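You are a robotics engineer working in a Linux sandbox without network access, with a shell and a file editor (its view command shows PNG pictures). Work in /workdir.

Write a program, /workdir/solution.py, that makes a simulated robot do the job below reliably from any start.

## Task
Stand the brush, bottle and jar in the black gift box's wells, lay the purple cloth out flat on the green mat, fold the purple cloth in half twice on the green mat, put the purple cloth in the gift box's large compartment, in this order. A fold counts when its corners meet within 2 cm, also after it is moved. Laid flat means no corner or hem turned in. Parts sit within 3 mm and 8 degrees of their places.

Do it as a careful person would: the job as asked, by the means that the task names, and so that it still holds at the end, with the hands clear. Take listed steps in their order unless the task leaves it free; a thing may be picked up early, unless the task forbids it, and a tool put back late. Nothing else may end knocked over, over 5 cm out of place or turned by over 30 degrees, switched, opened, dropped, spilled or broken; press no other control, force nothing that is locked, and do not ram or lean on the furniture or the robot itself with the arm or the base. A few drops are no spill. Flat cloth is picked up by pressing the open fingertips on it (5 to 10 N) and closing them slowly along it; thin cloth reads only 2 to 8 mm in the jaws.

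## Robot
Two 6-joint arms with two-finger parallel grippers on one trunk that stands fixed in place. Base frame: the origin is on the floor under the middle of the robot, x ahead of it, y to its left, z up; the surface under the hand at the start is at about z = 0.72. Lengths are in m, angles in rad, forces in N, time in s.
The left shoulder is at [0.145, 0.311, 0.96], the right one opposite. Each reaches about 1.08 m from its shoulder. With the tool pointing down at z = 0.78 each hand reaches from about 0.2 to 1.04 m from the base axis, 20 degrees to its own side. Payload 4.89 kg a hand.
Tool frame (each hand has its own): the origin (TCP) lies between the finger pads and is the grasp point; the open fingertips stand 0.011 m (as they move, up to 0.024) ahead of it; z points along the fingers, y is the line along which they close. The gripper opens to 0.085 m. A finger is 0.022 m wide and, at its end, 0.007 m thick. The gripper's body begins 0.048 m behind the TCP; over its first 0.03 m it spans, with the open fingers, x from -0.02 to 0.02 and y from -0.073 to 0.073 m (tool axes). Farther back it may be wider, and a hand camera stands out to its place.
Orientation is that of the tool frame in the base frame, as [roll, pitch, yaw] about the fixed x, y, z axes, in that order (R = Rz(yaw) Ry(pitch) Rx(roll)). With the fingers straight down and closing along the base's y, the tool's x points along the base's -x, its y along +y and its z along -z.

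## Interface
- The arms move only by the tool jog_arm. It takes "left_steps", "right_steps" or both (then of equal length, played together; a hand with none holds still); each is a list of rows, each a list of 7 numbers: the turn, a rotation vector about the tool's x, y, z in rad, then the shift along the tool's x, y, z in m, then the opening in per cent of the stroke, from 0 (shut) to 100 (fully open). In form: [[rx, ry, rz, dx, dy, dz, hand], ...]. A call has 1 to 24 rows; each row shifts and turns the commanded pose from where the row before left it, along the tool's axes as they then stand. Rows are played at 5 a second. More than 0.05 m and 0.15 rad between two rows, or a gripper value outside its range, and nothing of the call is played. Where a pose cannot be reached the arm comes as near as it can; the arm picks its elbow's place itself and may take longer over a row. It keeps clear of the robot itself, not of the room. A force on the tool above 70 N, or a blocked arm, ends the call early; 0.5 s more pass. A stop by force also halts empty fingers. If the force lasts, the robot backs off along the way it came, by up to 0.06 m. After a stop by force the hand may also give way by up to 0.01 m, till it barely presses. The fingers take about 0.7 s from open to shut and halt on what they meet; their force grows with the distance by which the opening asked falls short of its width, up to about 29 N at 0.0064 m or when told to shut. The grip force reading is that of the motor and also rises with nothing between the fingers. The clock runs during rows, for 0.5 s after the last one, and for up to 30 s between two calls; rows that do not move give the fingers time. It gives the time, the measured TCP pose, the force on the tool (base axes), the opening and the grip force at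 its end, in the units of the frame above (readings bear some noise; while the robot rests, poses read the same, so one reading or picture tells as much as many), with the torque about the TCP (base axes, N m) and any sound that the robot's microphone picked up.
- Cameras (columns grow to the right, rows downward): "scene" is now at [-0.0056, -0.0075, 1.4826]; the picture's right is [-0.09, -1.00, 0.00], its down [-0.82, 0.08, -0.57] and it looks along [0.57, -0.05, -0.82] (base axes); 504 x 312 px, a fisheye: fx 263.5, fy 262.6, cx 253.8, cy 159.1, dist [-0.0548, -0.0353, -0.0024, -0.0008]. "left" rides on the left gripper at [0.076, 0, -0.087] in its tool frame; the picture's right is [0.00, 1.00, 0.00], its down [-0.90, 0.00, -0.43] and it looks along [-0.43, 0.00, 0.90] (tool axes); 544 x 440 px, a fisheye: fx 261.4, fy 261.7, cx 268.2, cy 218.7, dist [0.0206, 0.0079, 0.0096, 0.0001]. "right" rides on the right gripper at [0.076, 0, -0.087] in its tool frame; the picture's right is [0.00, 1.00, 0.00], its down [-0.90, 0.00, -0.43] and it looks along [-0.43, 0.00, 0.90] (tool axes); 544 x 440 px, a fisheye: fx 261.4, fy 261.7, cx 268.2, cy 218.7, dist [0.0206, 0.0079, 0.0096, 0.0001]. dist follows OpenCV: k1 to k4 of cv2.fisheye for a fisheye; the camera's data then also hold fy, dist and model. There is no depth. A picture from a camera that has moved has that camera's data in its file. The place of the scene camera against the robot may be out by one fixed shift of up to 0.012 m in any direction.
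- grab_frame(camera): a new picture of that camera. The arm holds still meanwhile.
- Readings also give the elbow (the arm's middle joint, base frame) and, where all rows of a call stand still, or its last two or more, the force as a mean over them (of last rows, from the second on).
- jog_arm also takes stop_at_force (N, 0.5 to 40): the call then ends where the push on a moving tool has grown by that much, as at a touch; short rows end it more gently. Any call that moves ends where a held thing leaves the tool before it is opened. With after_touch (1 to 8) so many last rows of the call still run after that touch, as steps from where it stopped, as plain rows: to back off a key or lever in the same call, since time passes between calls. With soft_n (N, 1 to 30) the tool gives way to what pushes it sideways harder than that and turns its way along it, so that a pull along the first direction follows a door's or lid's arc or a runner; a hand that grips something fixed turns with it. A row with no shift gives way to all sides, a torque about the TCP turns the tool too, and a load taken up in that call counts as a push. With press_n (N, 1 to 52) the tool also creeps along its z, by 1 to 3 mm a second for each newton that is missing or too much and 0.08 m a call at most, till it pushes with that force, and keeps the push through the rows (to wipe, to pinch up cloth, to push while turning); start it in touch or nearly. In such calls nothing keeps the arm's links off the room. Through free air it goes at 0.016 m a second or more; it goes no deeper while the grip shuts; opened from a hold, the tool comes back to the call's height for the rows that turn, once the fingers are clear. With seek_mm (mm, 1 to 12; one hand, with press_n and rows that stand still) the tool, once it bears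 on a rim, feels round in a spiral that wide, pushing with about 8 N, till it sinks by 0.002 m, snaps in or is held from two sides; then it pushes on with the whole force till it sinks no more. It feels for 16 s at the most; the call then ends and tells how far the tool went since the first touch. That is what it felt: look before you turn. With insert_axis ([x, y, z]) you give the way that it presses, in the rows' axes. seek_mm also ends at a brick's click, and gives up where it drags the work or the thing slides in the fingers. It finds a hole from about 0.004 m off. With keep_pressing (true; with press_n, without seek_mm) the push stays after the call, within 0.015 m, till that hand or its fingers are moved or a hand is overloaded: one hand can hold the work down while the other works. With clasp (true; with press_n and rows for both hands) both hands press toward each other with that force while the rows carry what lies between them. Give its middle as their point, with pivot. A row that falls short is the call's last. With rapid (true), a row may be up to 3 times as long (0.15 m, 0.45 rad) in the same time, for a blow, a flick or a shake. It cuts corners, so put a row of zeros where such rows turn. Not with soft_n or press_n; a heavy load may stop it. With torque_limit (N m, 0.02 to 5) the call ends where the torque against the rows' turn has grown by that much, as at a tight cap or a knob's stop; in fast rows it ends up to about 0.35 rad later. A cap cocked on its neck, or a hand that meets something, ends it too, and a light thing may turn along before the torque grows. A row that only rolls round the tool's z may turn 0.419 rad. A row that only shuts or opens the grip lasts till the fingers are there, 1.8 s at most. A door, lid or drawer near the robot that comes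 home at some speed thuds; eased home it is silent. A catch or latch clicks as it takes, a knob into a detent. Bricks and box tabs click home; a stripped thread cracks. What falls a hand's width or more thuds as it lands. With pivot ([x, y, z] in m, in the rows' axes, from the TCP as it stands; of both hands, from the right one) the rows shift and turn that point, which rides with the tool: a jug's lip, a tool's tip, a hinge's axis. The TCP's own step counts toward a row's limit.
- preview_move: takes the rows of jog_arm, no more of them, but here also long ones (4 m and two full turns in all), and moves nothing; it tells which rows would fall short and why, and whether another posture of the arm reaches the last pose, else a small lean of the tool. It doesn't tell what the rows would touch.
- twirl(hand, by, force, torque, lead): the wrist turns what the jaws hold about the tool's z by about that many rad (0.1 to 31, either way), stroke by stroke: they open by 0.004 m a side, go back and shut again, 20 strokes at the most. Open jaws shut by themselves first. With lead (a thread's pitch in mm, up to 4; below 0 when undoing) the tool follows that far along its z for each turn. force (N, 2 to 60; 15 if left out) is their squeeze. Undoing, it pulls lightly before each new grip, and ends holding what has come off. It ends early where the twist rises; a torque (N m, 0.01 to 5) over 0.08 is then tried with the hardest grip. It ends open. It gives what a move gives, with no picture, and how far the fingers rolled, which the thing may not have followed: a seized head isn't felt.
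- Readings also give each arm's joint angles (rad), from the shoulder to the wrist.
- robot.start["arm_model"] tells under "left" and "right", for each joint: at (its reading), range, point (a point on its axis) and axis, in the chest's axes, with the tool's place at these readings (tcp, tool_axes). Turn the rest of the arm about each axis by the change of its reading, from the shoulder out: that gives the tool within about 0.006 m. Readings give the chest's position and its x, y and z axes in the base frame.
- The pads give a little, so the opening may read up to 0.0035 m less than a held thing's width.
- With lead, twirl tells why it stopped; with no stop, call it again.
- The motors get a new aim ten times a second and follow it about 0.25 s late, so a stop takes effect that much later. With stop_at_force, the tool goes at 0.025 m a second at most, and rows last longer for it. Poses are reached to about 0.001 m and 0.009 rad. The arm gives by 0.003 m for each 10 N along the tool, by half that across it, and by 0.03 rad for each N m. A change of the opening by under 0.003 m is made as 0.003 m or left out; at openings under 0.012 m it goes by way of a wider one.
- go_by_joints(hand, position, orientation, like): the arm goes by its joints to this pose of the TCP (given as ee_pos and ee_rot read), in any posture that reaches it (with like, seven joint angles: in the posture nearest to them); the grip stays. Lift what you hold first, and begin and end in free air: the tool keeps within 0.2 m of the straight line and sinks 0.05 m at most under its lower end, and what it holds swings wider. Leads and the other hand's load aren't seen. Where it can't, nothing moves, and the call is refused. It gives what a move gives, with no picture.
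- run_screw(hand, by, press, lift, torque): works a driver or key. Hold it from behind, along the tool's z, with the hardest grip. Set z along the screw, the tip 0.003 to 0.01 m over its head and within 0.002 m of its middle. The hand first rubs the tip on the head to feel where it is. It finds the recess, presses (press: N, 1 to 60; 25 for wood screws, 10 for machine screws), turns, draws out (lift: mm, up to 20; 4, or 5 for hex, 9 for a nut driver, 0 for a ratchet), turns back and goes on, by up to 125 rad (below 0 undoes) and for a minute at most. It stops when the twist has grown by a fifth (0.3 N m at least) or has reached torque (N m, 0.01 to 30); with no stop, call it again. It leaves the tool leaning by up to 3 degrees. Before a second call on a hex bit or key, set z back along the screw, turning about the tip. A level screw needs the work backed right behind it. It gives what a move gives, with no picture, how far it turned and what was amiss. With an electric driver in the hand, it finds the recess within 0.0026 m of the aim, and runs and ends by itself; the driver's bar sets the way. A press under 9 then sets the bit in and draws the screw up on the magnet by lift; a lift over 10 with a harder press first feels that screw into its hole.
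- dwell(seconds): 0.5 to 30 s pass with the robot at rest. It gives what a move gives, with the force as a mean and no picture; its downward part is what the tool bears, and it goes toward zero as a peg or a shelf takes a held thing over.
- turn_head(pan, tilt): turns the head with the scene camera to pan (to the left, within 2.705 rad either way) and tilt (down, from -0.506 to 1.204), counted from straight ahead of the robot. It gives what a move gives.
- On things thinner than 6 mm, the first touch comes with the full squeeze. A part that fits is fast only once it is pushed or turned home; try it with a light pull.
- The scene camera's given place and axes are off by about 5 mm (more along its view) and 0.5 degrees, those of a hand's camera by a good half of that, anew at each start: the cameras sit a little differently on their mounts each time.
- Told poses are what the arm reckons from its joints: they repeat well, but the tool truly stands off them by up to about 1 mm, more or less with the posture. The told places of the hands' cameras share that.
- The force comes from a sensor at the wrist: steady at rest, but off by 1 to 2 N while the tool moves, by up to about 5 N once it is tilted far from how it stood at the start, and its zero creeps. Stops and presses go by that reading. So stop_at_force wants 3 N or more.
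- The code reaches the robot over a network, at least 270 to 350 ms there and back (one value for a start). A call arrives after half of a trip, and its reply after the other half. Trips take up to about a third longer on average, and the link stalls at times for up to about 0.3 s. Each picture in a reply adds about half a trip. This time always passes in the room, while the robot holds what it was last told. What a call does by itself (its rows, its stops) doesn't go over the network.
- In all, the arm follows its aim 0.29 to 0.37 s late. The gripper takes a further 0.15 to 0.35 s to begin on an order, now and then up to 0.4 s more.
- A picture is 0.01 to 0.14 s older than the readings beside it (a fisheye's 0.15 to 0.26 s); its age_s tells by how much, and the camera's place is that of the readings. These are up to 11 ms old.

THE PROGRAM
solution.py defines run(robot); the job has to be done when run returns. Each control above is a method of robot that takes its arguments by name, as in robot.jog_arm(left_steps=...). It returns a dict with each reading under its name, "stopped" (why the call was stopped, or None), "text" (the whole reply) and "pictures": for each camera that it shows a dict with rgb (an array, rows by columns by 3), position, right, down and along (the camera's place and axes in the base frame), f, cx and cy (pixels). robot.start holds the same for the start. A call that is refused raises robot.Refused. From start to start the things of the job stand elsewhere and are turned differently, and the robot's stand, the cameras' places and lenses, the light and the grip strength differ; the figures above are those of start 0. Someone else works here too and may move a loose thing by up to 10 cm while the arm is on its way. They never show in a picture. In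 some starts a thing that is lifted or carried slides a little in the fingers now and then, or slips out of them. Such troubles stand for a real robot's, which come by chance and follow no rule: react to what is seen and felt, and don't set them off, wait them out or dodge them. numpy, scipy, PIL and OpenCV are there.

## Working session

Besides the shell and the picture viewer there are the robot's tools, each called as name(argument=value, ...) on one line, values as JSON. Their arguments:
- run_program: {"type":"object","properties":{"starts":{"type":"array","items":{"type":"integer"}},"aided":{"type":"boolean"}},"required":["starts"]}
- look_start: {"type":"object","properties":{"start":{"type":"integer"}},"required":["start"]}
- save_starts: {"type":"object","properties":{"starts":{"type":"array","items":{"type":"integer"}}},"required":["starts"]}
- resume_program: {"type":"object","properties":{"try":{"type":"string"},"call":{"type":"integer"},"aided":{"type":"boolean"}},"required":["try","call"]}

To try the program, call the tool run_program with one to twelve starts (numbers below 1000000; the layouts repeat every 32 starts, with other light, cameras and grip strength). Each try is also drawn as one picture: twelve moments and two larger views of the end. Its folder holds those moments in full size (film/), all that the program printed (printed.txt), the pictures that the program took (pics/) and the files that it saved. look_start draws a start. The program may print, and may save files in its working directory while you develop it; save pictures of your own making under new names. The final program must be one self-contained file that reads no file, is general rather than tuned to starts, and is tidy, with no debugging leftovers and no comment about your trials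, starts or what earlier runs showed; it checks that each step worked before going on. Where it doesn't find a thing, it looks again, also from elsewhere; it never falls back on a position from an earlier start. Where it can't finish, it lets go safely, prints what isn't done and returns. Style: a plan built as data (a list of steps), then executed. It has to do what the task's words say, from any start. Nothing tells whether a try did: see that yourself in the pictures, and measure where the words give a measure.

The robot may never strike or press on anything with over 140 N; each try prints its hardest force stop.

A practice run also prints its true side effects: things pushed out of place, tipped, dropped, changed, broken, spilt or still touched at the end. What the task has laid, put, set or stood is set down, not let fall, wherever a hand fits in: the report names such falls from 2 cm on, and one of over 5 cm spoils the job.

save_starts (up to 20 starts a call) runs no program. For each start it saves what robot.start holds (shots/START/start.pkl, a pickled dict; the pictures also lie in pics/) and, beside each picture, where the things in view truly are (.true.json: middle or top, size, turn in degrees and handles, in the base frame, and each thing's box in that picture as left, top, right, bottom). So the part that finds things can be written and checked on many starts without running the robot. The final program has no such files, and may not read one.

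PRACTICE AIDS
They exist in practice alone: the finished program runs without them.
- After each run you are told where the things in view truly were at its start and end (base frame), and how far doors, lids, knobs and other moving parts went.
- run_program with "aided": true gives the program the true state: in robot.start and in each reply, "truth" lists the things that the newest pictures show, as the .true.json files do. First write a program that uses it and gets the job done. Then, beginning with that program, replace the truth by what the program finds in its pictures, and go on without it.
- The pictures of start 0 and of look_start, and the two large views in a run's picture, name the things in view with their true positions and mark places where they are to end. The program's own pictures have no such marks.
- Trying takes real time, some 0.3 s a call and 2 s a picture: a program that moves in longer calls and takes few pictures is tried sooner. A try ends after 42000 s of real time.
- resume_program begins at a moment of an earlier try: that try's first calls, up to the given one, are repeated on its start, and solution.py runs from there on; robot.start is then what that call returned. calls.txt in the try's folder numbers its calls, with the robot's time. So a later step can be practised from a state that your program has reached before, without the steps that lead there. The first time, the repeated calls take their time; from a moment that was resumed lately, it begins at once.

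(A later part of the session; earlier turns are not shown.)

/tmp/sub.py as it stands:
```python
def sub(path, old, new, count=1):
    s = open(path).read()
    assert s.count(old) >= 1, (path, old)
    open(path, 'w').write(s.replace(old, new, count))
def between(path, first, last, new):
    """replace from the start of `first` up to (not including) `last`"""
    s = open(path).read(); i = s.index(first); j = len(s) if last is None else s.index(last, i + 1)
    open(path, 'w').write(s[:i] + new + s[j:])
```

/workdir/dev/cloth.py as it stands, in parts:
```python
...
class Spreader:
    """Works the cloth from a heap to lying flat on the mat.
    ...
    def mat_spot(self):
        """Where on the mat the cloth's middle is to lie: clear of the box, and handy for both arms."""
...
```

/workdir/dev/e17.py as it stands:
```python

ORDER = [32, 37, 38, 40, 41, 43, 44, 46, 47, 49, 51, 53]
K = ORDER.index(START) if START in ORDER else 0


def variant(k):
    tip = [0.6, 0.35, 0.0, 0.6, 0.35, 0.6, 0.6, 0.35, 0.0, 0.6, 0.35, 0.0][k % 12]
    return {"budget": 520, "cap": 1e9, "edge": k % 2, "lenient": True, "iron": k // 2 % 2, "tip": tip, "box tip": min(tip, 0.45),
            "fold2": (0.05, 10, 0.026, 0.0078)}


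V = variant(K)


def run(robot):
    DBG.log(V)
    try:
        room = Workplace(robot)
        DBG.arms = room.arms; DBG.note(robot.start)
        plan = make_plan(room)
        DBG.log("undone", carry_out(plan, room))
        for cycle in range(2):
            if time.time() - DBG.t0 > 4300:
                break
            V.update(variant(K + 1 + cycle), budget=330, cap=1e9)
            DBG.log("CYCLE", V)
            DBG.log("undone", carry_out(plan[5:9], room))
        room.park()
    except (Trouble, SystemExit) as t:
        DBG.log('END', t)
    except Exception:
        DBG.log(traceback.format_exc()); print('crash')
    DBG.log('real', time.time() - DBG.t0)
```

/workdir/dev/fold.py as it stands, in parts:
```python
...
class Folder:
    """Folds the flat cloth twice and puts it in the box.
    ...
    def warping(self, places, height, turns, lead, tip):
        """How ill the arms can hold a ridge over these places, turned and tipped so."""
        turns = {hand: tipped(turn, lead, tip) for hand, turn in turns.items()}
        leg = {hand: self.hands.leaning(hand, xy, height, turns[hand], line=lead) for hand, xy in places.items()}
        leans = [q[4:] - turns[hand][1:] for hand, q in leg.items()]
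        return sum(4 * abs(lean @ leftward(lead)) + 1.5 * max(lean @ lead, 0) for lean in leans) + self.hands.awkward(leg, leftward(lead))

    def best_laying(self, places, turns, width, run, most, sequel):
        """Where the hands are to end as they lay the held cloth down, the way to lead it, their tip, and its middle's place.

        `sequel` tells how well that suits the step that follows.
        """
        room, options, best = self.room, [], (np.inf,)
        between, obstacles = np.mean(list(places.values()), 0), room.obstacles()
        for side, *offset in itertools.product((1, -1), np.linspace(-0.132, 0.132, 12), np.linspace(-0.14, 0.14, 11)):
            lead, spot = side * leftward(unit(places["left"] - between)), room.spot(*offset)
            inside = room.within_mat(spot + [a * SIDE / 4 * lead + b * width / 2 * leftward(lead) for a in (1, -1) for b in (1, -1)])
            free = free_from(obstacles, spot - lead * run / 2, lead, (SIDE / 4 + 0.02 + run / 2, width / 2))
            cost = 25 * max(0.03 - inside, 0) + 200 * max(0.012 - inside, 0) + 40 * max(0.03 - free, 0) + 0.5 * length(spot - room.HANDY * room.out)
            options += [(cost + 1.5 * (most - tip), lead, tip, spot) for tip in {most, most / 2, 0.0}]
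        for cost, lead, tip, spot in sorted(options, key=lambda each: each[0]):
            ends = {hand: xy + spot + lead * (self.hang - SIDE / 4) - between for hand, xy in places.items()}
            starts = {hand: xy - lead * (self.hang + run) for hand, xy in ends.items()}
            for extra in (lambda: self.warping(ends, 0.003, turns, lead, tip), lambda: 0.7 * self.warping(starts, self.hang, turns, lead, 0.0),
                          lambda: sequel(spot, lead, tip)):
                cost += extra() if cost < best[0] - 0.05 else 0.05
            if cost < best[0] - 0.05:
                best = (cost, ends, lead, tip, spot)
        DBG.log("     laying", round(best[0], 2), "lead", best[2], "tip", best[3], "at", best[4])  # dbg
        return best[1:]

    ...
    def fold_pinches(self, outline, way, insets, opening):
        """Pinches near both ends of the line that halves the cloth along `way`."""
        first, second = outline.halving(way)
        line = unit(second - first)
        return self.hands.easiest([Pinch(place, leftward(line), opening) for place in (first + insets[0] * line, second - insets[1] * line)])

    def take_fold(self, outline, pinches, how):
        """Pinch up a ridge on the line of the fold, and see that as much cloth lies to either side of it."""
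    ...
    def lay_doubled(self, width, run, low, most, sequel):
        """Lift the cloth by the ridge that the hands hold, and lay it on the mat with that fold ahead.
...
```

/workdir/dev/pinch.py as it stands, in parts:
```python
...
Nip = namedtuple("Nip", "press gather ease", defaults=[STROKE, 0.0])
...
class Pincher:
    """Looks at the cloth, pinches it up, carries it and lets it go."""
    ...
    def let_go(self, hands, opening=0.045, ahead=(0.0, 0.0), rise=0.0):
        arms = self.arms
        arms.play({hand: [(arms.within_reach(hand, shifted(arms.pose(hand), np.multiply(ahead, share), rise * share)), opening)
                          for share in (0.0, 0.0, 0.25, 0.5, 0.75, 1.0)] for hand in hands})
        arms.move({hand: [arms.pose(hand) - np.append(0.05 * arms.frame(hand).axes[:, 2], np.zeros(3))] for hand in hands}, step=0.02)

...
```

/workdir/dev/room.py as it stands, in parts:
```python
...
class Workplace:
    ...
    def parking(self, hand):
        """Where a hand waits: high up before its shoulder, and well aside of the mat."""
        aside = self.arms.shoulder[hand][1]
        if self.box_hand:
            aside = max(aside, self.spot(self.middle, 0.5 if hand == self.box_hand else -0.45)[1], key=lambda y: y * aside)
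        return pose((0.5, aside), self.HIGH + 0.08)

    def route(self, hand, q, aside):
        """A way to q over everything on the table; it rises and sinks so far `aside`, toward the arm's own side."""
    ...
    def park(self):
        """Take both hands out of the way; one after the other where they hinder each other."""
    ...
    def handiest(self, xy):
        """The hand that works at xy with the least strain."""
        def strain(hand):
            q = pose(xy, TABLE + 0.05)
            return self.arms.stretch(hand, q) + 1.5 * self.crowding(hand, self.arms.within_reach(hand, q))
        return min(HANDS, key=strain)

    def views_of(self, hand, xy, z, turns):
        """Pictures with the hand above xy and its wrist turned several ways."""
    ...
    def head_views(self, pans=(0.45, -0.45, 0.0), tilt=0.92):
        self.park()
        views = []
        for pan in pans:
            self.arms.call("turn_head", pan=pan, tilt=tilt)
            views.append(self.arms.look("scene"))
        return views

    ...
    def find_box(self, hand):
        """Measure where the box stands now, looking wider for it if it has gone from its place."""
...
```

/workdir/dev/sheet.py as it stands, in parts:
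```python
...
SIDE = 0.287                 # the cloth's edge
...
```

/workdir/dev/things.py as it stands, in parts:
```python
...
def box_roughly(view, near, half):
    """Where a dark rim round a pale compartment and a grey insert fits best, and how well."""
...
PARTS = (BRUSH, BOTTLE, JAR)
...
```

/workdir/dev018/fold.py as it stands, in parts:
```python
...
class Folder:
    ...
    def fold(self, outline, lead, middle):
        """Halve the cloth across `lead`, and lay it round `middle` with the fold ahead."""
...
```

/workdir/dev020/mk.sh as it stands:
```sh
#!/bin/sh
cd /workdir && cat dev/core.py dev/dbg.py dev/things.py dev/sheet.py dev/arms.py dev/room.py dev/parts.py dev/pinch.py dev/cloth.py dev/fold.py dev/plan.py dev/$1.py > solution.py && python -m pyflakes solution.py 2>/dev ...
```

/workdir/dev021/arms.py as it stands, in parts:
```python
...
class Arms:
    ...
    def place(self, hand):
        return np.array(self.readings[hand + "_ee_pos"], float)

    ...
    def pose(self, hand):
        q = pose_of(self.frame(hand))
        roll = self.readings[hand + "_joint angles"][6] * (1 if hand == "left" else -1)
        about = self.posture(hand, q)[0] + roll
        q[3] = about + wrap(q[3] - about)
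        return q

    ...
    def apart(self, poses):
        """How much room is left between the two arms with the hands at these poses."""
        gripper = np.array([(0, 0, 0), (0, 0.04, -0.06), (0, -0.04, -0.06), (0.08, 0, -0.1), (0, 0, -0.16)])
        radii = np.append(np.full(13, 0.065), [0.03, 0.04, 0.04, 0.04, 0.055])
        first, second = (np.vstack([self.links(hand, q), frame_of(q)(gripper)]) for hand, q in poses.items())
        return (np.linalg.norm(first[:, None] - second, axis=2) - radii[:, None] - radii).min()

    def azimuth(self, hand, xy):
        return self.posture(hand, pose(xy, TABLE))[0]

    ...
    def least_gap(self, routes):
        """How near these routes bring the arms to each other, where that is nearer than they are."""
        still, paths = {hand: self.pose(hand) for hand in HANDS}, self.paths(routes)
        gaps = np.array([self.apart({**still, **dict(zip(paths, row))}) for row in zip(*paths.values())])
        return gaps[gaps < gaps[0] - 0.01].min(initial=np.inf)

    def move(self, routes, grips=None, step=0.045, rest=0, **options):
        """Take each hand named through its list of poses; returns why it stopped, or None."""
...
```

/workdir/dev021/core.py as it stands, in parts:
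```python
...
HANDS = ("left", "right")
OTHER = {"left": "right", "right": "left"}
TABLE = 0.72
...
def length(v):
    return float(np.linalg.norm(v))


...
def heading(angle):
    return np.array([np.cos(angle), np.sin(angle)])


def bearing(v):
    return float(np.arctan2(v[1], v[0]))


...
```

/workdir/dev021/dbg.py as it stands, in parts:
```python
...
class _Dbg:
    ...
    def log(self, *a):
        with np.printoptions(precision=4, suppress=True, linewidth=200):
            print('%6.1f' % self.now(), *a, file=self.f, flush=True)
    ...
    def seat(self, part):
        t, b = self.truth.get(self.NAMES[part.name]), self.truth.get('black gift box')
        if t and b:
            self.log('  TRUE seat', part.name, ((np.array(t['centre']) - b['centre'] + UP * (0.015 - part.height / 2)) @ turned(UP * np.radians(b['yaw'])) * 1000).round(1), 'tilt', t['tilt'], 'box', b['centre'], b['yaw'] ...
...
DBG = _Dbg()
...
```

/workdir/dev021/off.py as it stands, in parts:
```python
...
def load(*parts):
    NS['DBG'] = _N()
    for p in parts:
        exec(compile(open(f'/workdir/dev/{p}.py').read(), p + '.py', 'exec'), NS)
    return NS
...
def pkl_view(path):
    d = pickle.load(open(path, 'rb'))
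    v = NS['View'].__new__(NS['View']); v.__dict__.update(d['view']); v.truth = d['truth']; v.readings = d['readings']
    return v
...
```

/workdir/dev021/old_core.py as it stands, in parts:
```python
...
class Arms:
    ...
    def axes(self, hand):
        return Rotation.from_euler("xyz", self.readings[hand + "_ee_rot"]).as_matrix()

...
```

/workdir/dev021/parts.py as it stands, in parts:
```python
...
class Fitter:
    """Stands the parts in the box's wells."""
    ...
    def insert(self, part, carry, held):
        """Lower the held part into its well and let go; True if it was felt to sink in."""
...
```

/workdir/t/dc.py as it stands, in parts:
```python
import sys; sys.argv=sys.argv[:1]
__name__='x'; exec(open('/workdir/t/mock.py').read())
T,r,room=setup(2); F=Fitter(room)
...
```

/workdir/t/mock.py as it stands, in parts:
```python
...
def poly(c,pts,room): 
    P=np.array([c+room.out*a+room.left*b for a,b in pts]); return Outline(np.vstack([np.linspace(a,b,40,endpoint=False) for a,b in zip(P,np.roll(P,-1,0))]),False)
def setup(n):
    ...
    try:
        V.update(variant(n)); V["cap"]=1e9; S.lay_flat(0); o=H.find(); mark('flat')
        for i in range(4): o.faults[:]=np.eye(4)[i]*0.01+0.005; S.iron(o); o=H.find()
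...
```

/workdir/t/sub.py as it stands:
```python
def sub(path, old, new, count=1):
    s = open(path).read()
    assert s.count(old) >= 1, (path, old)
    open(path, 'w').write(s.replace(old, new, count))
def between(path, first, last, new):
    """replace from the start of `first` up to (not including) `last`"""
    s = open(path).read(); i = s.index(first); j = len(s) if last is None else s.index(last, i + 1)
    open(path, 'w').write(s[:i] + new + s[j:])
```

```bash
cd /workdir && python - <<'EOF'
import sys; sys.path.insert(0,'t')
from sub import *
sub('dev/fold.py',"xy - lead * (self.hang + run) for","xy - lead * (self.hang + run + 0.02) for")
sub('dev/fold.py',"self.warping(starts, self.hang, turns","self.warping(starts, self.hang + 0.03, turns")
sub('t/mock.py',"V.update(variant(n));","V.update(variant(int(os.environ.get('K',n))));")
EOF
sh dev/mk.sh e17; (K=0 L=1 timeout 500 python t/mock.py 19 16 23 28 2> /tmp/m1e.txt > /tmp/m1.txt & K=0 L=1 timeout 500 python t/mock.py 30 2 15 11 31 > /tmp/m2.txt 2>&1; wait); cat /tmp/m1.txt /tmp/m2.txt | grep -v "iron \|take fold\|slide\|stow hand" | cut -c1-150;  cat /tmp/m1.txt /tmp/m2.txt | grep " ok "| cut -c1-120
```

```text
     laying 2.79 lead [0. 1.] tip 0.34 at [ 0.77 -0.3 ]
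     laying 1.96 lead [-1.  0.] tip 0.6 at [ 0.7  -0.28]
     stowing 0.25 tip [ 0.45 -6.25  1.    0.07  0.01 -0.45]
     laying 1.14 lead [0. 1.] tip 0.68 at [ 0.72 -0.3 ]
     laying 1.03 lead [-1.  0.] tip 0.6 at [ 0.65 -0.3 ]
     stowing 0.27 tip [ 0.45 -0.14  1.    0.07  0.01 -0.45]
     laying 1.61 lead [0. 1.] tip 0.68 at [ 0.72 -0.33]
     laying 0.93 lead [-1. -0.] tip 0.6 at [ 0.65 -0.3 ]
     stowing 0.27 tip [ 0.45  6.18  1.    0.07  0.01 -0.45]
     laying 0.97 lead [0. 1.] tip 0.68 at [ 0.77 -0.28]
     laying 1.02 lead [-1.  0.] tip 0.6 at [ 0.7  -0.25]
     stowing 0.53 tip [ 0.45 -6.23  1.    0.07  0.01 -0.45]
     laying 0.69 lead [0. 1.] tip 0.68 at [ 0.72 -0.3 ]
     laying 1.08 lead [-1. -0.] tip 0.6 at [ 0.65 -0.28]
     stowing 0.27 tip [ 0.45  6.16  1.    0.07  0.01 -0.45]
     laying 0.66 lead [0. 1.] tip 0.68 at [ 0.77 -0.25]
     laying 0.92 lead [-1. -0.] tip 0.6 at [ 0.7 -0.2]
     stowing 0.25 tip [ 0.45  0.02  3.    0.07  0.01 -0.45]
     laying 0.68 lead [0. 1.] tip 0.68 at [ 0.77 -0.26]
     laying 0.92 lead [-1. -0.] tip 0.6 at [ 0.7 -0.2]
     stowing 0.31 tip [ 0.45  6.25  1.    0.07  0.01 -0.45]
     laying 0.68 lead [0. 1.] tip 0.68 at [ 0.77 -0.23]
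     laying 0.67 lead [-1.  0.] tip 0.6 at [ 0.7 -0.2]
     stowing 0.31 tip [ 0.45 -0.35  3.    0.07  0.01 -0.45]
     laying 0.29 lead [-0.71  0.71] tip 0.68 at [0.53 0.14]
19 ok 0 t 296 flat 0.062 0.70 | iron 0.059 0.04 | f1 -0.017 0.94 | f2 0.047 0.87 | stow 0.369 0.60 short 0.001 work [ 0.
16 ok 0 t 300 flat 0.098 0.48 | iron 0.054 0.61 | f1 0.010 0.77 | f2 0.022 0.76 | stow 0.316 0.60 short 0.003 work [ 0.5
23 ok 0 t 298 flat 0.104 0.50 | iron 0.052 0.66 | f1 0.015 0.85 | f2 0.041 0.70 | stow 0.354 0.60 short 0.004 work [ 0.5
28 ok 0 t 298 flat 0.082 0.54 | iron 0.059 0.64 | f1 0.010 0.74 | f2 0.045 0.75 | stow 0.221 0.60 short 0 work [ 0.5  -0
30 ok 0 t 294 flat 0.082 0.42 | iron 0.057 0.53 | f1 0.016 0.72 | f2 0.024 0.65 | stow 0.294 0.60 short 0.002 work [ 0.5
2 ok 0 t 293 flat 0.080 0.40 | iron 0.059 0.48 | f1 0.008 0.72 | f2 0.037 0.65 | stow 0.197 0.60 short 0 work [ 0.56 -0.
15 ok 0 t 297 flat 0.080 0.38 | iron 0.059 0.48 | f1 0.008 0.76 | f2 0.042 0.67 | stow 0.260 0.60 short 0 work [ 0.56 -0
11 ok 0 t 290 flat 0.079 0.38 | iron 0.059 0.48 | f1 0.017 0.68 | f2 0.041 0.62 | stow 0.197 0.60 short 0 work [ 0.54 -0
```

```bash
cd /workdir && tail -12 /tmp/m2.txt | cut -c1-200; K=0 W=1 python t/mock.py 19 2>&1 | cut -c1-200 | head -20
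```

```text
     take fold 0.05 (10, 0.026, 0.0078) 0.7
     laying 0.67 lead [-1.  0.] tip 0.6 at [ 0.7 -0.2]
     stow hand left box hand left
     stowing 0.31 tip [ 0.45 -0.35  3.    0.07  0.01 -0.45]
11 ok 0 t 290 flat 0.079 0.38 | iron 0.059 0.48 | f1 0.017 0.68 | f2 0.041 0.62 | stow 0.197 0.60 short 0 work [ 0.54 -0.31] mat [ 0.81 -0.31] [ 0.77 -0.27] 12
     iron 2 0 0.22
     iron 2 1 0.22
     iron 2 2 0.17
     iron 2 3 0.17
     take fold 0.046 (7, 0.026, 0.0045) 0.18
     laying 0.29 lead [-0.71  0.71] tip 0.68 at [0.53 0.14]
31 the arms would get in each other's way['<module>', 'fold_once', 'look_folded', 'find', 'watch', 'bring', 'bring', 'move'] 0 t 126 flat 0.354 0.00 | iron 0.042 0.02 short 0 work [0.56 0.09] mat [0.5
-0.017 bring bring [[0.61, -0.19, 0.86, 0.11, 0.61, -0.3], [0.9, -0.18, 0.8, -0.0, -0.0, -0.34]]
19 ok 0 t 296 flat 0.062 0.70 | iron 0.059 0.04 | f1 -0.017 0.94 | f2 0.047 0.87 | stow 0.369 0.60 short 0.001 work [ 0.57 -0.44] mat [ 0.81 -0.36] [ 0.76 -0.37] 23
```

```bash
cd /workdir && cat > /tmp/d31.py <<'EOF'
import sys,os; sys.argv=['x']; os.environ['K']='0'
__name__='m'
exec(open('/workdir/t/mock.py').read().split("if __name__=='__main__':")[0])
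for n,sp in ((31,None),(19,None)):
    T,r,room=setup(n); H=Pincher(room); S=Spreader(H); F=Folder(H); V.update(variant(0))
    for p in PARTS: room.parts[p.name]=Fitter(room).seat(p)
    h=SIDE/2; sq=[(h,h),(-h,h),(-h,-h),(h,-h)]
    o=poly(S.mat_spot(),sq,room); Pincher.still_there=lambda *a:True; F.hem_reaches=lambda h:[0.13]
    room.park()
    pinches=F.fold_pinches(o,room.out,(0.02,0.02),0.046); F.take_fold(o,pinches,Nip(7,0.026,0.0045))
    F.lay_doubled(SIDE,0.09,0.004,0.68,F.second_fold_cost); H.let_go(HANDS,0.014,0.04*F.folds[0],0.003)
    A=room.arms; now={h:A.pose(h) for h in HANDS}; print(n,now,A.apart(now))
    hand=room.handiest(H.seen_at); xy=H.seen_at; yaw=A.azimuth(hand,xy)+1.2*(1 if A.pose(hand)[3]>A.azimuth(hand,xy) else -1)
    over=pose(xy+heading(yaw)*(0.066-0.12*0.26),TABLE+0.26,yaw); print(hand,over,room.parking(OTHER[hand]))
    for aside in (0,0.12,0.22):
        print(aside,[round(A.least_gap({h:room.route(h,q,aside) for h,q in P.items()}),3) for P in ({hand:over,OTHER[hand]:room.parking(OTHER[hand])},{OTHER[hand]:room.parking(OTHER[hand])},{hand:room.parking(hand)},{h:room.parking(h) for h in HANDS})])
EOF
python /tmp/d31.py
```

```text
Traceback (most recent call last):
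  File "/tmp/d31.py", line 11, in <module>
    F.lay_doubled(SIDE,0.09,0.004,0.68,F.second_fold_cost); H.let_go(HANDS,0.014,0.04*F.folds[0],0.003)
                                                            ~~~~~~~~^^^^^^^^^^^^^^^^^^^^^^^^^^^^^^^^^^^
  File "solution.py", line 1697, in let_go
    arms.play({hand: [(arms.within_reach(hand, shifted(arms.pose(hand), np.multiply(ahead, share), rise * share)), opening)
    ~~~~~~~~~^^^^^^^^^^^^^^^^^^^^^^^^^^^^^^^^^^^^^^^^^^^^^^^^^^^^^^^^^^^^^^^^^^^^^^^^^^^^^^^^^^^^^^^^^^^^^^^^^^^^^^^^^^^^^^
  File "solution.py", line 901, in play
    reply = self.call("jog_arm", **{hand + "_steps": rows[hand][first:first + 24] for hand in rows}, **options)
  File "solution.py", line 776, in call
    reply = getattr(self.robot, control)(**arguments)
  File "<string>", line 33, in jog_arm
IndexError: list index out of range
```

```bash
cd /workdir && sed -i 's/^for n,sp in ((31,None),(19,None)):/def main(n):/' /tmp/d31.py && echo '(lambda:(main(31),main(19)))()' >> /tmp/d31.py && python /tmp/d31.py; wc -l dev/{core,things,sheet,arms,room,parts,pinch,cloth,fold,plan}.py
```

```text
31 {'left': array([ 0.51962638,  0.32794068,  0.78694193,  0.78539816,  0.48083261,
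       -0.48083261]), 'right': array([ 0.34497101,  0.15328531,  0.78694193,  0.78539816,  0.48083261,
       -0.48083261])} -0.0016303399976980437
left [0.55462873 0.16711837 0.98       0.90961803 0.         0.        ] [ 0.5    -0.4198  1.18    0.      0.      0.    ]
0 [np.float64(-0.023), np.float64(-0.037), np.float64(inf), np.float64(inf)]
0.12 [np.float64(inf), np.float64(-0.032), np.float64(-0.022), np.float64(inf)]
0.22 [np.float64(inf), np.float64(-0.032), np.float64(-0.024), np.float64(inf)]
19 {'left': array([ 0.60956207, -0.18738233,  0.79076851,  0.10609971,  0.61050794,
       -0.29759621]), 'right': array([ 8.96654391e-01, -1.83071955e-01,  7.97098255e-01, -3.96904731e-15,
       -1.40055097e-15, -3.40000000e-01])} 0.028962378158955943
right [ 0.78738474 -0.27187698  0.98        1.17600125  0.          0.        ] [0.5    0.4198 1.18   0.     0.     0.    ]
0 [np.float64(-0.018), np.float64(-0.032), np.float64(inf), np.float64(inf)]
0.12 [np.float64(-0.005), np.float64(-0.017), np.float64(inf), np.float64(-0.005)]
0.22 [np.float64(-0.005), np.float64(-0.017), np.float64(inf), np.float64(-0.005)]
   201 dev/core.py
   285 dev/things.py
   125 dev/sheet.py
   239 dev/arms.py
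   222 dev/room.py
   270 dev/parts.py
   268 dev/pinch.py
   264 dev/cloth.py
   223 dev/fold.py
    57 dev/plan.py
  2154 total
```

```bash
cd /workdir && python - <<'EOF'
import sys; sys.path.insert(0,'t')
from sub import *
between('dev/room.py','    def bring(self','    def park(self','''    def best_routes(self, *choices):
        """The routes, to one of these choices of {hand: pose}, that keep the arms well apart with the least detour."""
        options = []
        for aside, poses in itertools.product((0.0, 0.12, 0.22), choices):
            routes = {hand: self.route(hand, q, aside) for hand, q in poses.items()}
            options.append((min(self.arms.least_gap(routes), 0.025) - 0.04 * aside, routes))
            if options[-1][0] > 0.02:
                break
        return max(options, key=lambda each: each[0])[1]

    def bring(self, poses, grip=None, staying=()):
        """Take hands to their poses, clear of each other; park any other that is not `staying`."""
        arms, parked = self.arms, {hand: self.parking(hand) for hand in HANDS if hand not in staying}
        parkers = {hand: q for hand, q in parked.items() if hand not in poses and length(arms.pose(hand) - q) > 0.03}
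        if parkers and poses and arms.least_gap({hand: self.route(hand, q, 0.0) for hand, q in {**poses, **parkers}.items()}) < 0.03:
            arms.move(self.best_routes(parkers, parked), rest=2)
            parkers = {}
        if poses or parkers:
            arms.move(self.best_routes({**poses, **parkers}), None if grip is None else dict.fromkeys(poses, grip), rest=2)

''')
EOF
sh dev/mk.sh e17; for K in 0 3; do (K=$K timeout 280 python t/mock.py 19 31 16 23 28 4 0 5 25 > /tmp/m$K.txt 2>&1 &) ; done; sleep 170; cat /tmp/m0.txt /tmp/m3.txt | cut -c1-130
```

```text
19 ok 0 t 296 flat 0.062 0.70 | iron 0.059 0.04 | f1 0.018 0.94 | f2 0.047 0.87 | stow 0.369 0.60 short 0.001 work [ 0.57 -0.44] m
31 ok 0 t 258 flat 0.354 0.00 | iron 0.042 0.02 | f1 -0.008 0.68 | f2 0.041 0.62 | stow 0.109 0.78 short 0.0 work [0.56 0.09] mat 
16 ok 0 t 300 flat 0.098 0.48 | iron 0.054 0.61 | f1 0.010 0.77 | f2 0.022 0.76 | stow 0.316 0.60 short 0.003 work [ 0.56 -0.43] m
23 ok 0 t 298 flat 0.104 0.50 | iron 0.052 0.66 | f1 0.015 0.85 | f2 0.041 0.70 | stow 0.354 0.60 short 0.004 work [ 0.56 -0.45] m
28 ok 0 t 298 flat 0.082 0.54 | iron 0.059 0.64 | f1 0.010 0.74 | f2 0.045 0.75 | stow 0.221 0.60 short 0 work [ 0.5  -0.38] mat [
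4 ok 0 t 254 flat 0.393 0.00 | iron 0.058 0.02 | f1 0.021 0.68 | f2 0.041 0.62 | stow 0.231 0.60 short 0.0 work [0.5  0.07] mat [0
0 ok 0 t 286 flat 0.077 0.12 | iron 0.058 0.20 | f1 0.008 0.68 | f2 0.041 0.62 | stow 0.195 0.60 short 0 work [ 0.54 -0.28] mat [ 
5 ok 0 t 292 flat 0.079 0.24 | iron 0.059 0.32 | f1 0.014 0.68 | f2 0.041 0.62 | stow 0.164 0.60 short 0 work [ 0.55 -0.31] mat [ 
25 ok 0 t 275 flat 0.076 0.00 | iron 0.058 0.02 | f1 0.029 0.68 | f2 0.041 0.62 | stow 0.306 0.60 short 0 work [ 0.5  -0.01] mat [
19 ok 0 t 298 flat 0.062 0.70 | iron 0.059 0.04 | f1 0.018 0.94 | f2 0.047 0.87 | stow 0.369 0.60 short 0.001 work [ 0.57 -0.44] m
31 ok 0 t 257 flat 0.354 0.00 | iron 0.042 0.02 | f1 0.045 0.68 | f2 0.041 0.62 | stow 0.109 0.78 short 0.0 work [0.56 0.09] mat [
16 ok 0 t 303 flat 0.098 0.48 | iron 0.054 0.61 | f1 0.010 0.77 | f2 0.022 0.76 | stow 0.316 0.60 short 0.003 work [ 0.56 -0.43] m
23 ok 0 t 301 flat 0.104 0.50 | iron 0.052 0.66 | f1 0.015 0.85 | f2 0.041 0.70 | stow 0.354 0.60 short 0.004 work [ 0.56 -0.45] m
28 ok 0 t 295 flat 0.082 0.54 | iron 0.059 0.64 | f1 0.010 0.74 | f2 0.045 0.75 | stow 0.221 0.60 short 0 work [ 0.5  -0.38] mat [
4 ok 0 t 258 flat 0.393 0.00 | iron 0.058 0.02 | f1 0.021 0.68 | f2 0.041 0.62 | stow 0.231 0.60 short 0 work [0.5  0.07] mat [0.4
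0 ok 0 t 283 flat 0.077 0.12 | iron 0.058 0.20 | f1 0.013 0.68 | f2 0.041 0.62 | stow 0.195 0.60 short 0 work [ 0.54 -0.28] mat [ 
5 ok 0 t 287 flat 0.079 0.24 | iron 0.059 0.32 | f1 0.014 0.68 | f2 0.041 0.62 | stow 0.164 0.60 short 0 work [ 0.55 -0.31] mat [ 
25 ok 0 t 278 flat 0.076 0.00 | iron 0.058 0.02 | f1 0.037 0.68 | f2 0.041 0.62 | stow 0.306 0.60 short 0 work [ 0.5  -0.01] mat [
```

```bash
cd /workdir && python - <<'EOF'
import sys; sys.path.insert(0,'t')
from sub import *
between('dev/fold.py','            starts = {hand: xy - lead','            if cost < best[0] - 0.05:\n                best =','''            for weight, back, height, share in ((0.8, 0.0, 0.003, 1), (0.7, self.hang + run + 0.02, self.hang + 0.03, 0), (0.4, -0.05, 0.03, 1)):
                if cost < best[0] - 0.05:
                    cost += weight * self.warping({hand: xy - back * lead for hand, xy in ends.items()}, height, turns, lead, share * tip)
            cost += sequel(spot, lead, tip) if cost < best[0] - 0.05 else 0.0
''')
EOF
sh dev/mk.sh e17; for K in 0 3; do (K=$K L=1 timeout 280 python t/mock.py 19 31 16 23 28 4 0 5 25 > /tmp/m$K.txt 2>&1 &) ; done; sleep 150; cat /tmp/m0.txt | grep " ok \|laying"| cut -c1-130;  cat /tmp/m3.txt | grep " ok "| cut -c1-130; python - <<'EOF'
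print([(s,s%32) for s in [32, 37, 38, 40, 41, 43, 44, 46, 47, 49, 51, 53]])
EOF
```

```text
     laying 3.18 lead [0. 1.] tip 0.34 at [ 0.77 -0.3 ]
     laying 2.02 lead [-1.  0.] tip 0.6 at [ 0.7  -0.28]
19 ok 0 t 296 flat 0.062 0.70 | iron 0.059 0.04 | f1 0.018 0.94 | f2 0.047 0.87 | stow 0.369 0.60 short 0.001 work [ 0.57 -0.44] m
     laying 0.26 lead [ 0.71 -0.71] tip 0.68 at [0.53 0.14]
     laying 0.82 lead [-0.71 -0.71] tip 0.6 at [0.58 0.19]
31 ok 0 t 252 flat 0.354 0.00 | iron 0.042 0.02 | f1 0.046 0.68 | f2 0.041 0.62 | stow 0.109 0.78 short 0.0 work [0.56 0.09] mat [
     laying 1.15 lead [0. 1.] tip 0.68 at [ 0.72 -0.3 ]
     laying 1.12 lead [-1.  0.] tip 0.6 at [ 0.65 -0.3 ]
16 ok 0 t 300 flat 0.098 0.48 | iron 0.054 0.61 | f1 0.010 0.77 | f2 0.022 0.76 | stow 0.316 0.60 short 0.003 work [ 0.56 -0.43] m
     laying 1.64 lead [0. 1.] tip 0.68 at [ 0.72 -0.33]
     laying 0.97 lead [-1. -0.] tip 0.6 at [ 0.65 -0.3 ]
23 ok 0 t 298 flat 0.104 0.50 | iron 0.052 0.66 | f1 0.015 0.85 | f2 0.041 0.70 | stow 0.354 0.60 short 0.004 work [ 0.56 -0.45] m
     laying 1.13 lead [0. 1.] tip 0.68 at [ 0.77 -0.28]
     laying 1.06 lead [-1.  0.] tip 0.6 at [ 0.7  -0.25]
28 ok 0 t 298 flat 0.082 0.54 | iron 0.059 0.64 | f1 0.010 0.74 | f2 0.045 0.75 | stow 0.221 0.60 short 0 work [ 0.5  -0.38] mat [
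     laying 0.55 lead [-0.  1.] tip 0.68 at [0.48 0.01]
     laying 0.63 lead [-1.  0.] tip 0.6 at [0.55 0.01]
4 ok 0 t 254 flat 0.393 0.00 | iron 0.058 0.02 | f1 0.021 0.68 | f2 0.041 0.62 | stow 0.231 0.60 short 0.0 work [0.5  0.07] mat [0
     laying 0.64 lead [-0.  1.] tip 0.68 at [ 0.72 -0.2 ]
     laying 0.7 lead [-1. -0.] tip 0.6 at [ 0.65 -0.15]
0 ok 0 t 286 flat 0.077 0.12 | iron 0.058 0.20 | f1 0.008 0.68 | f2 0.041 0.62 | stow 0.195 0.60 short 0 work [ 0.54 -0.28] mat [ 
     laying 0.61 lead [0. 1.] tip 0.68 at [ 0.72 -0.23]
     laying 0.69 lead [-1.  0.] tip 0.6 at [ 0.65 -0.2 ]
5 ok 0 t 291 flat 0.079 0.24 | iron 0.059 0.32 | f1 0.014 0.68 | f2 0.041 0.62 | stow 0.164 0.60 short 0 work [ 0.55 -0.31] mat [ 
     laying 0.38 lead [0. 1.] tip 0.68 at [ 0.43 -0.19]
     laying 0.69 lead [-1.  0.] tip 0.6 at [ 0.55 -0.08]
25 ok 0 t 275 flat 0.076 0.00 | iron 0.058 0.02 | f1 0.024 0.68 | f2 0.041 0.62 | stow 0.306 0.60 short 0 work [ 0.5  -0.01] mat [
19 ok 0 t 298 flat 0.062 0.70 | iron 0.059 0.04 | f1 0.018 0.94 | f2 0.047 0.87 | stow 0.369 0.60 short 0.001 work [ 0.57 -0.44] m
31 ok 0 t 255 flat 0.354 0.00 | iron 0.042 0.02 | f1 0.046 0.68 | f2 0.041 0.62 | stow 0.109 0.78 short 0.0 work [0.56 0.09] mat [
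16 ok 0 t 303 flat 0.098 0.48 | iron 0.054 0.61 | f1 0.010 0.77 | f2 0.022 0.76 | stow 0.316 0.60 short 0.003 work [ 0.56 -0.43] m
23 ok 0 t 301 flat 0.104 0.50 | iron 0.052 0.66 | f1 0.015 0.85 | f2 0.041 0.70 | stow 0.354 0.60 short 0.004 work [ 0.56 -0.45] m
28 ok 0 t 295 flat 0.082 0.54 | iron 0.059 0.64 | f1 0.010 0.74 | f2 0.045 0.75 | stow 0.221 0.60 short 0 work [ 0.5  -0.38] mat [
4 ok 0 t 258 flat 0.393 0.00 | iron 0.058 0.02 | f1 0.021 0.68 | f2 0.041 0.62 | stow 0.231 0.60 short 0 work [0.5  0.07] mat [0.4
0 ok 0 t 283 flat 0.077 0.12 | iron 0.058 0.20 | f1 0.013 0.68 | f2 0.041 0.62 | stow 0.195 0.60 short 0 work [ 0.54 -0.28] mat [ 
5 ok 0 t 289 flat 0.079 0.24 | iron 0.059 0.32 | f1 0.014 0.68 | f2 0.041 0.62 | stow 0.164 0.60 short 0 work [ 0.55 -0.31] mat [ 
25 ok 0 t 278 flat 0.076 0.00 | iron 0.058 0.02 | f1 0.038 0.68 | f2 0.041 0.62 | stow 0.306 0.60 short 0 work [ 0.5  -0.01] mat [
[(32, 0), (37, 5), (38, 6), (40, 8), (41, 9), (43, 11), (44, 12), (46, 14), (47, 15), (49, 17), (51, 19), (53, 21)]
```

```bash
cd /workdir && sed -i 's/49, 51, 53/49, 83, 53/' dev/e17.py && sh dev/mk.sh e17 && (FULL=1 timeout 280 python t/mock.py 0 9 > /tmp/m0.txt 2>&1 & cat > /tmp/bx.py <<'EOF'
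import sys; sys.path.insert(0,'/workdir/dev')
from off import *
N=load('core','things','sheet'); globals().update(N)
import glob
for r,n in (('021_start69',136),):
    fs=sorted(glob.glob(f'/workdir/runs/{r}/d/v*.pkl'))
    for k in (n-2,n-1,n,n+1,n+2):
        try: v=pkl_view(f'/workdir/runs/{r}/d/v{k:03d}.pkl')
        except Exception as e: print(e); continue
        b=v.truth['black gift box']; s,f=box_roughly(v,np.array(b['centre'])+[0.03,0.03,0],0.15)
        print(k,v.cam,v.place.round(2),round(s,2),((f.place-b['centre'])*1000).round(),round(np.degrees(bearing(f.axes[:,0])))-b['yaw'])
EOF
python /tmp/bx.py; wait); cat /tmp/m0.txt | cut -c1-200
```

```text
134 left [0.73 0.22 0.95] 0.45 [-60.   0. -15.] -180.0
135 left [0.8  0.13 0.95] 0.49 [-65.  10. -15.] 168.0
136 left [0.64 0.21 1.18] 0.47 [  0.   0. -15.] 0.0
137 left [0.72 0.12 0.95] 0.5 [  0.  -5. -15.] 4.0
138 left [0.66 0.21 0.95] 0.43 [-50.  45. -15.] 88.0
0 ok 0 t 501 flat 0.018 0.14 | iron 0.058 0.20 | f1 0.008 0.68 | f2 0.041 0.62 | stow 0.195 0.60 short 0.002 work [ 0.54 -0.28] mat [ 0.76 -0.26] [ 0.73 -0.22] 16
9 ok 0 t 483 flat 0.023 0.11 | iron 0.058 0.02 | f1 0.018 0.68 | f2 0.041 0.62 | stow 0.231 0.60 short 0 work [0.5  0.09] mat [0.44 0.01] [0.47 0.02] 12
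```

```bash
cd /workdir && python - <<'EOF'
import sys; sys.path.insert(0,'t')
from sub import *
between('dev/room.py','        score, box = box_roughly(self.views_of(hand, self.box','    def find_box(','''        views = self.head_views() if attempt % 2 else self.views_of(hand, self.box.place[:2], self.HIGH, [0.75 * attempt])
        score, box = max((box_roughly(view, self.box.place, 0.17) for view in views), key=lambda found: found[0])
        DBG.log("spot box", score, box.place)  # dbg
        return box if score > 0.4 else self.box

''')
EOF
sh dev/mk.sh e17; rm -rf dev022; cp -r dev dev022
```

```text
(no output)
```

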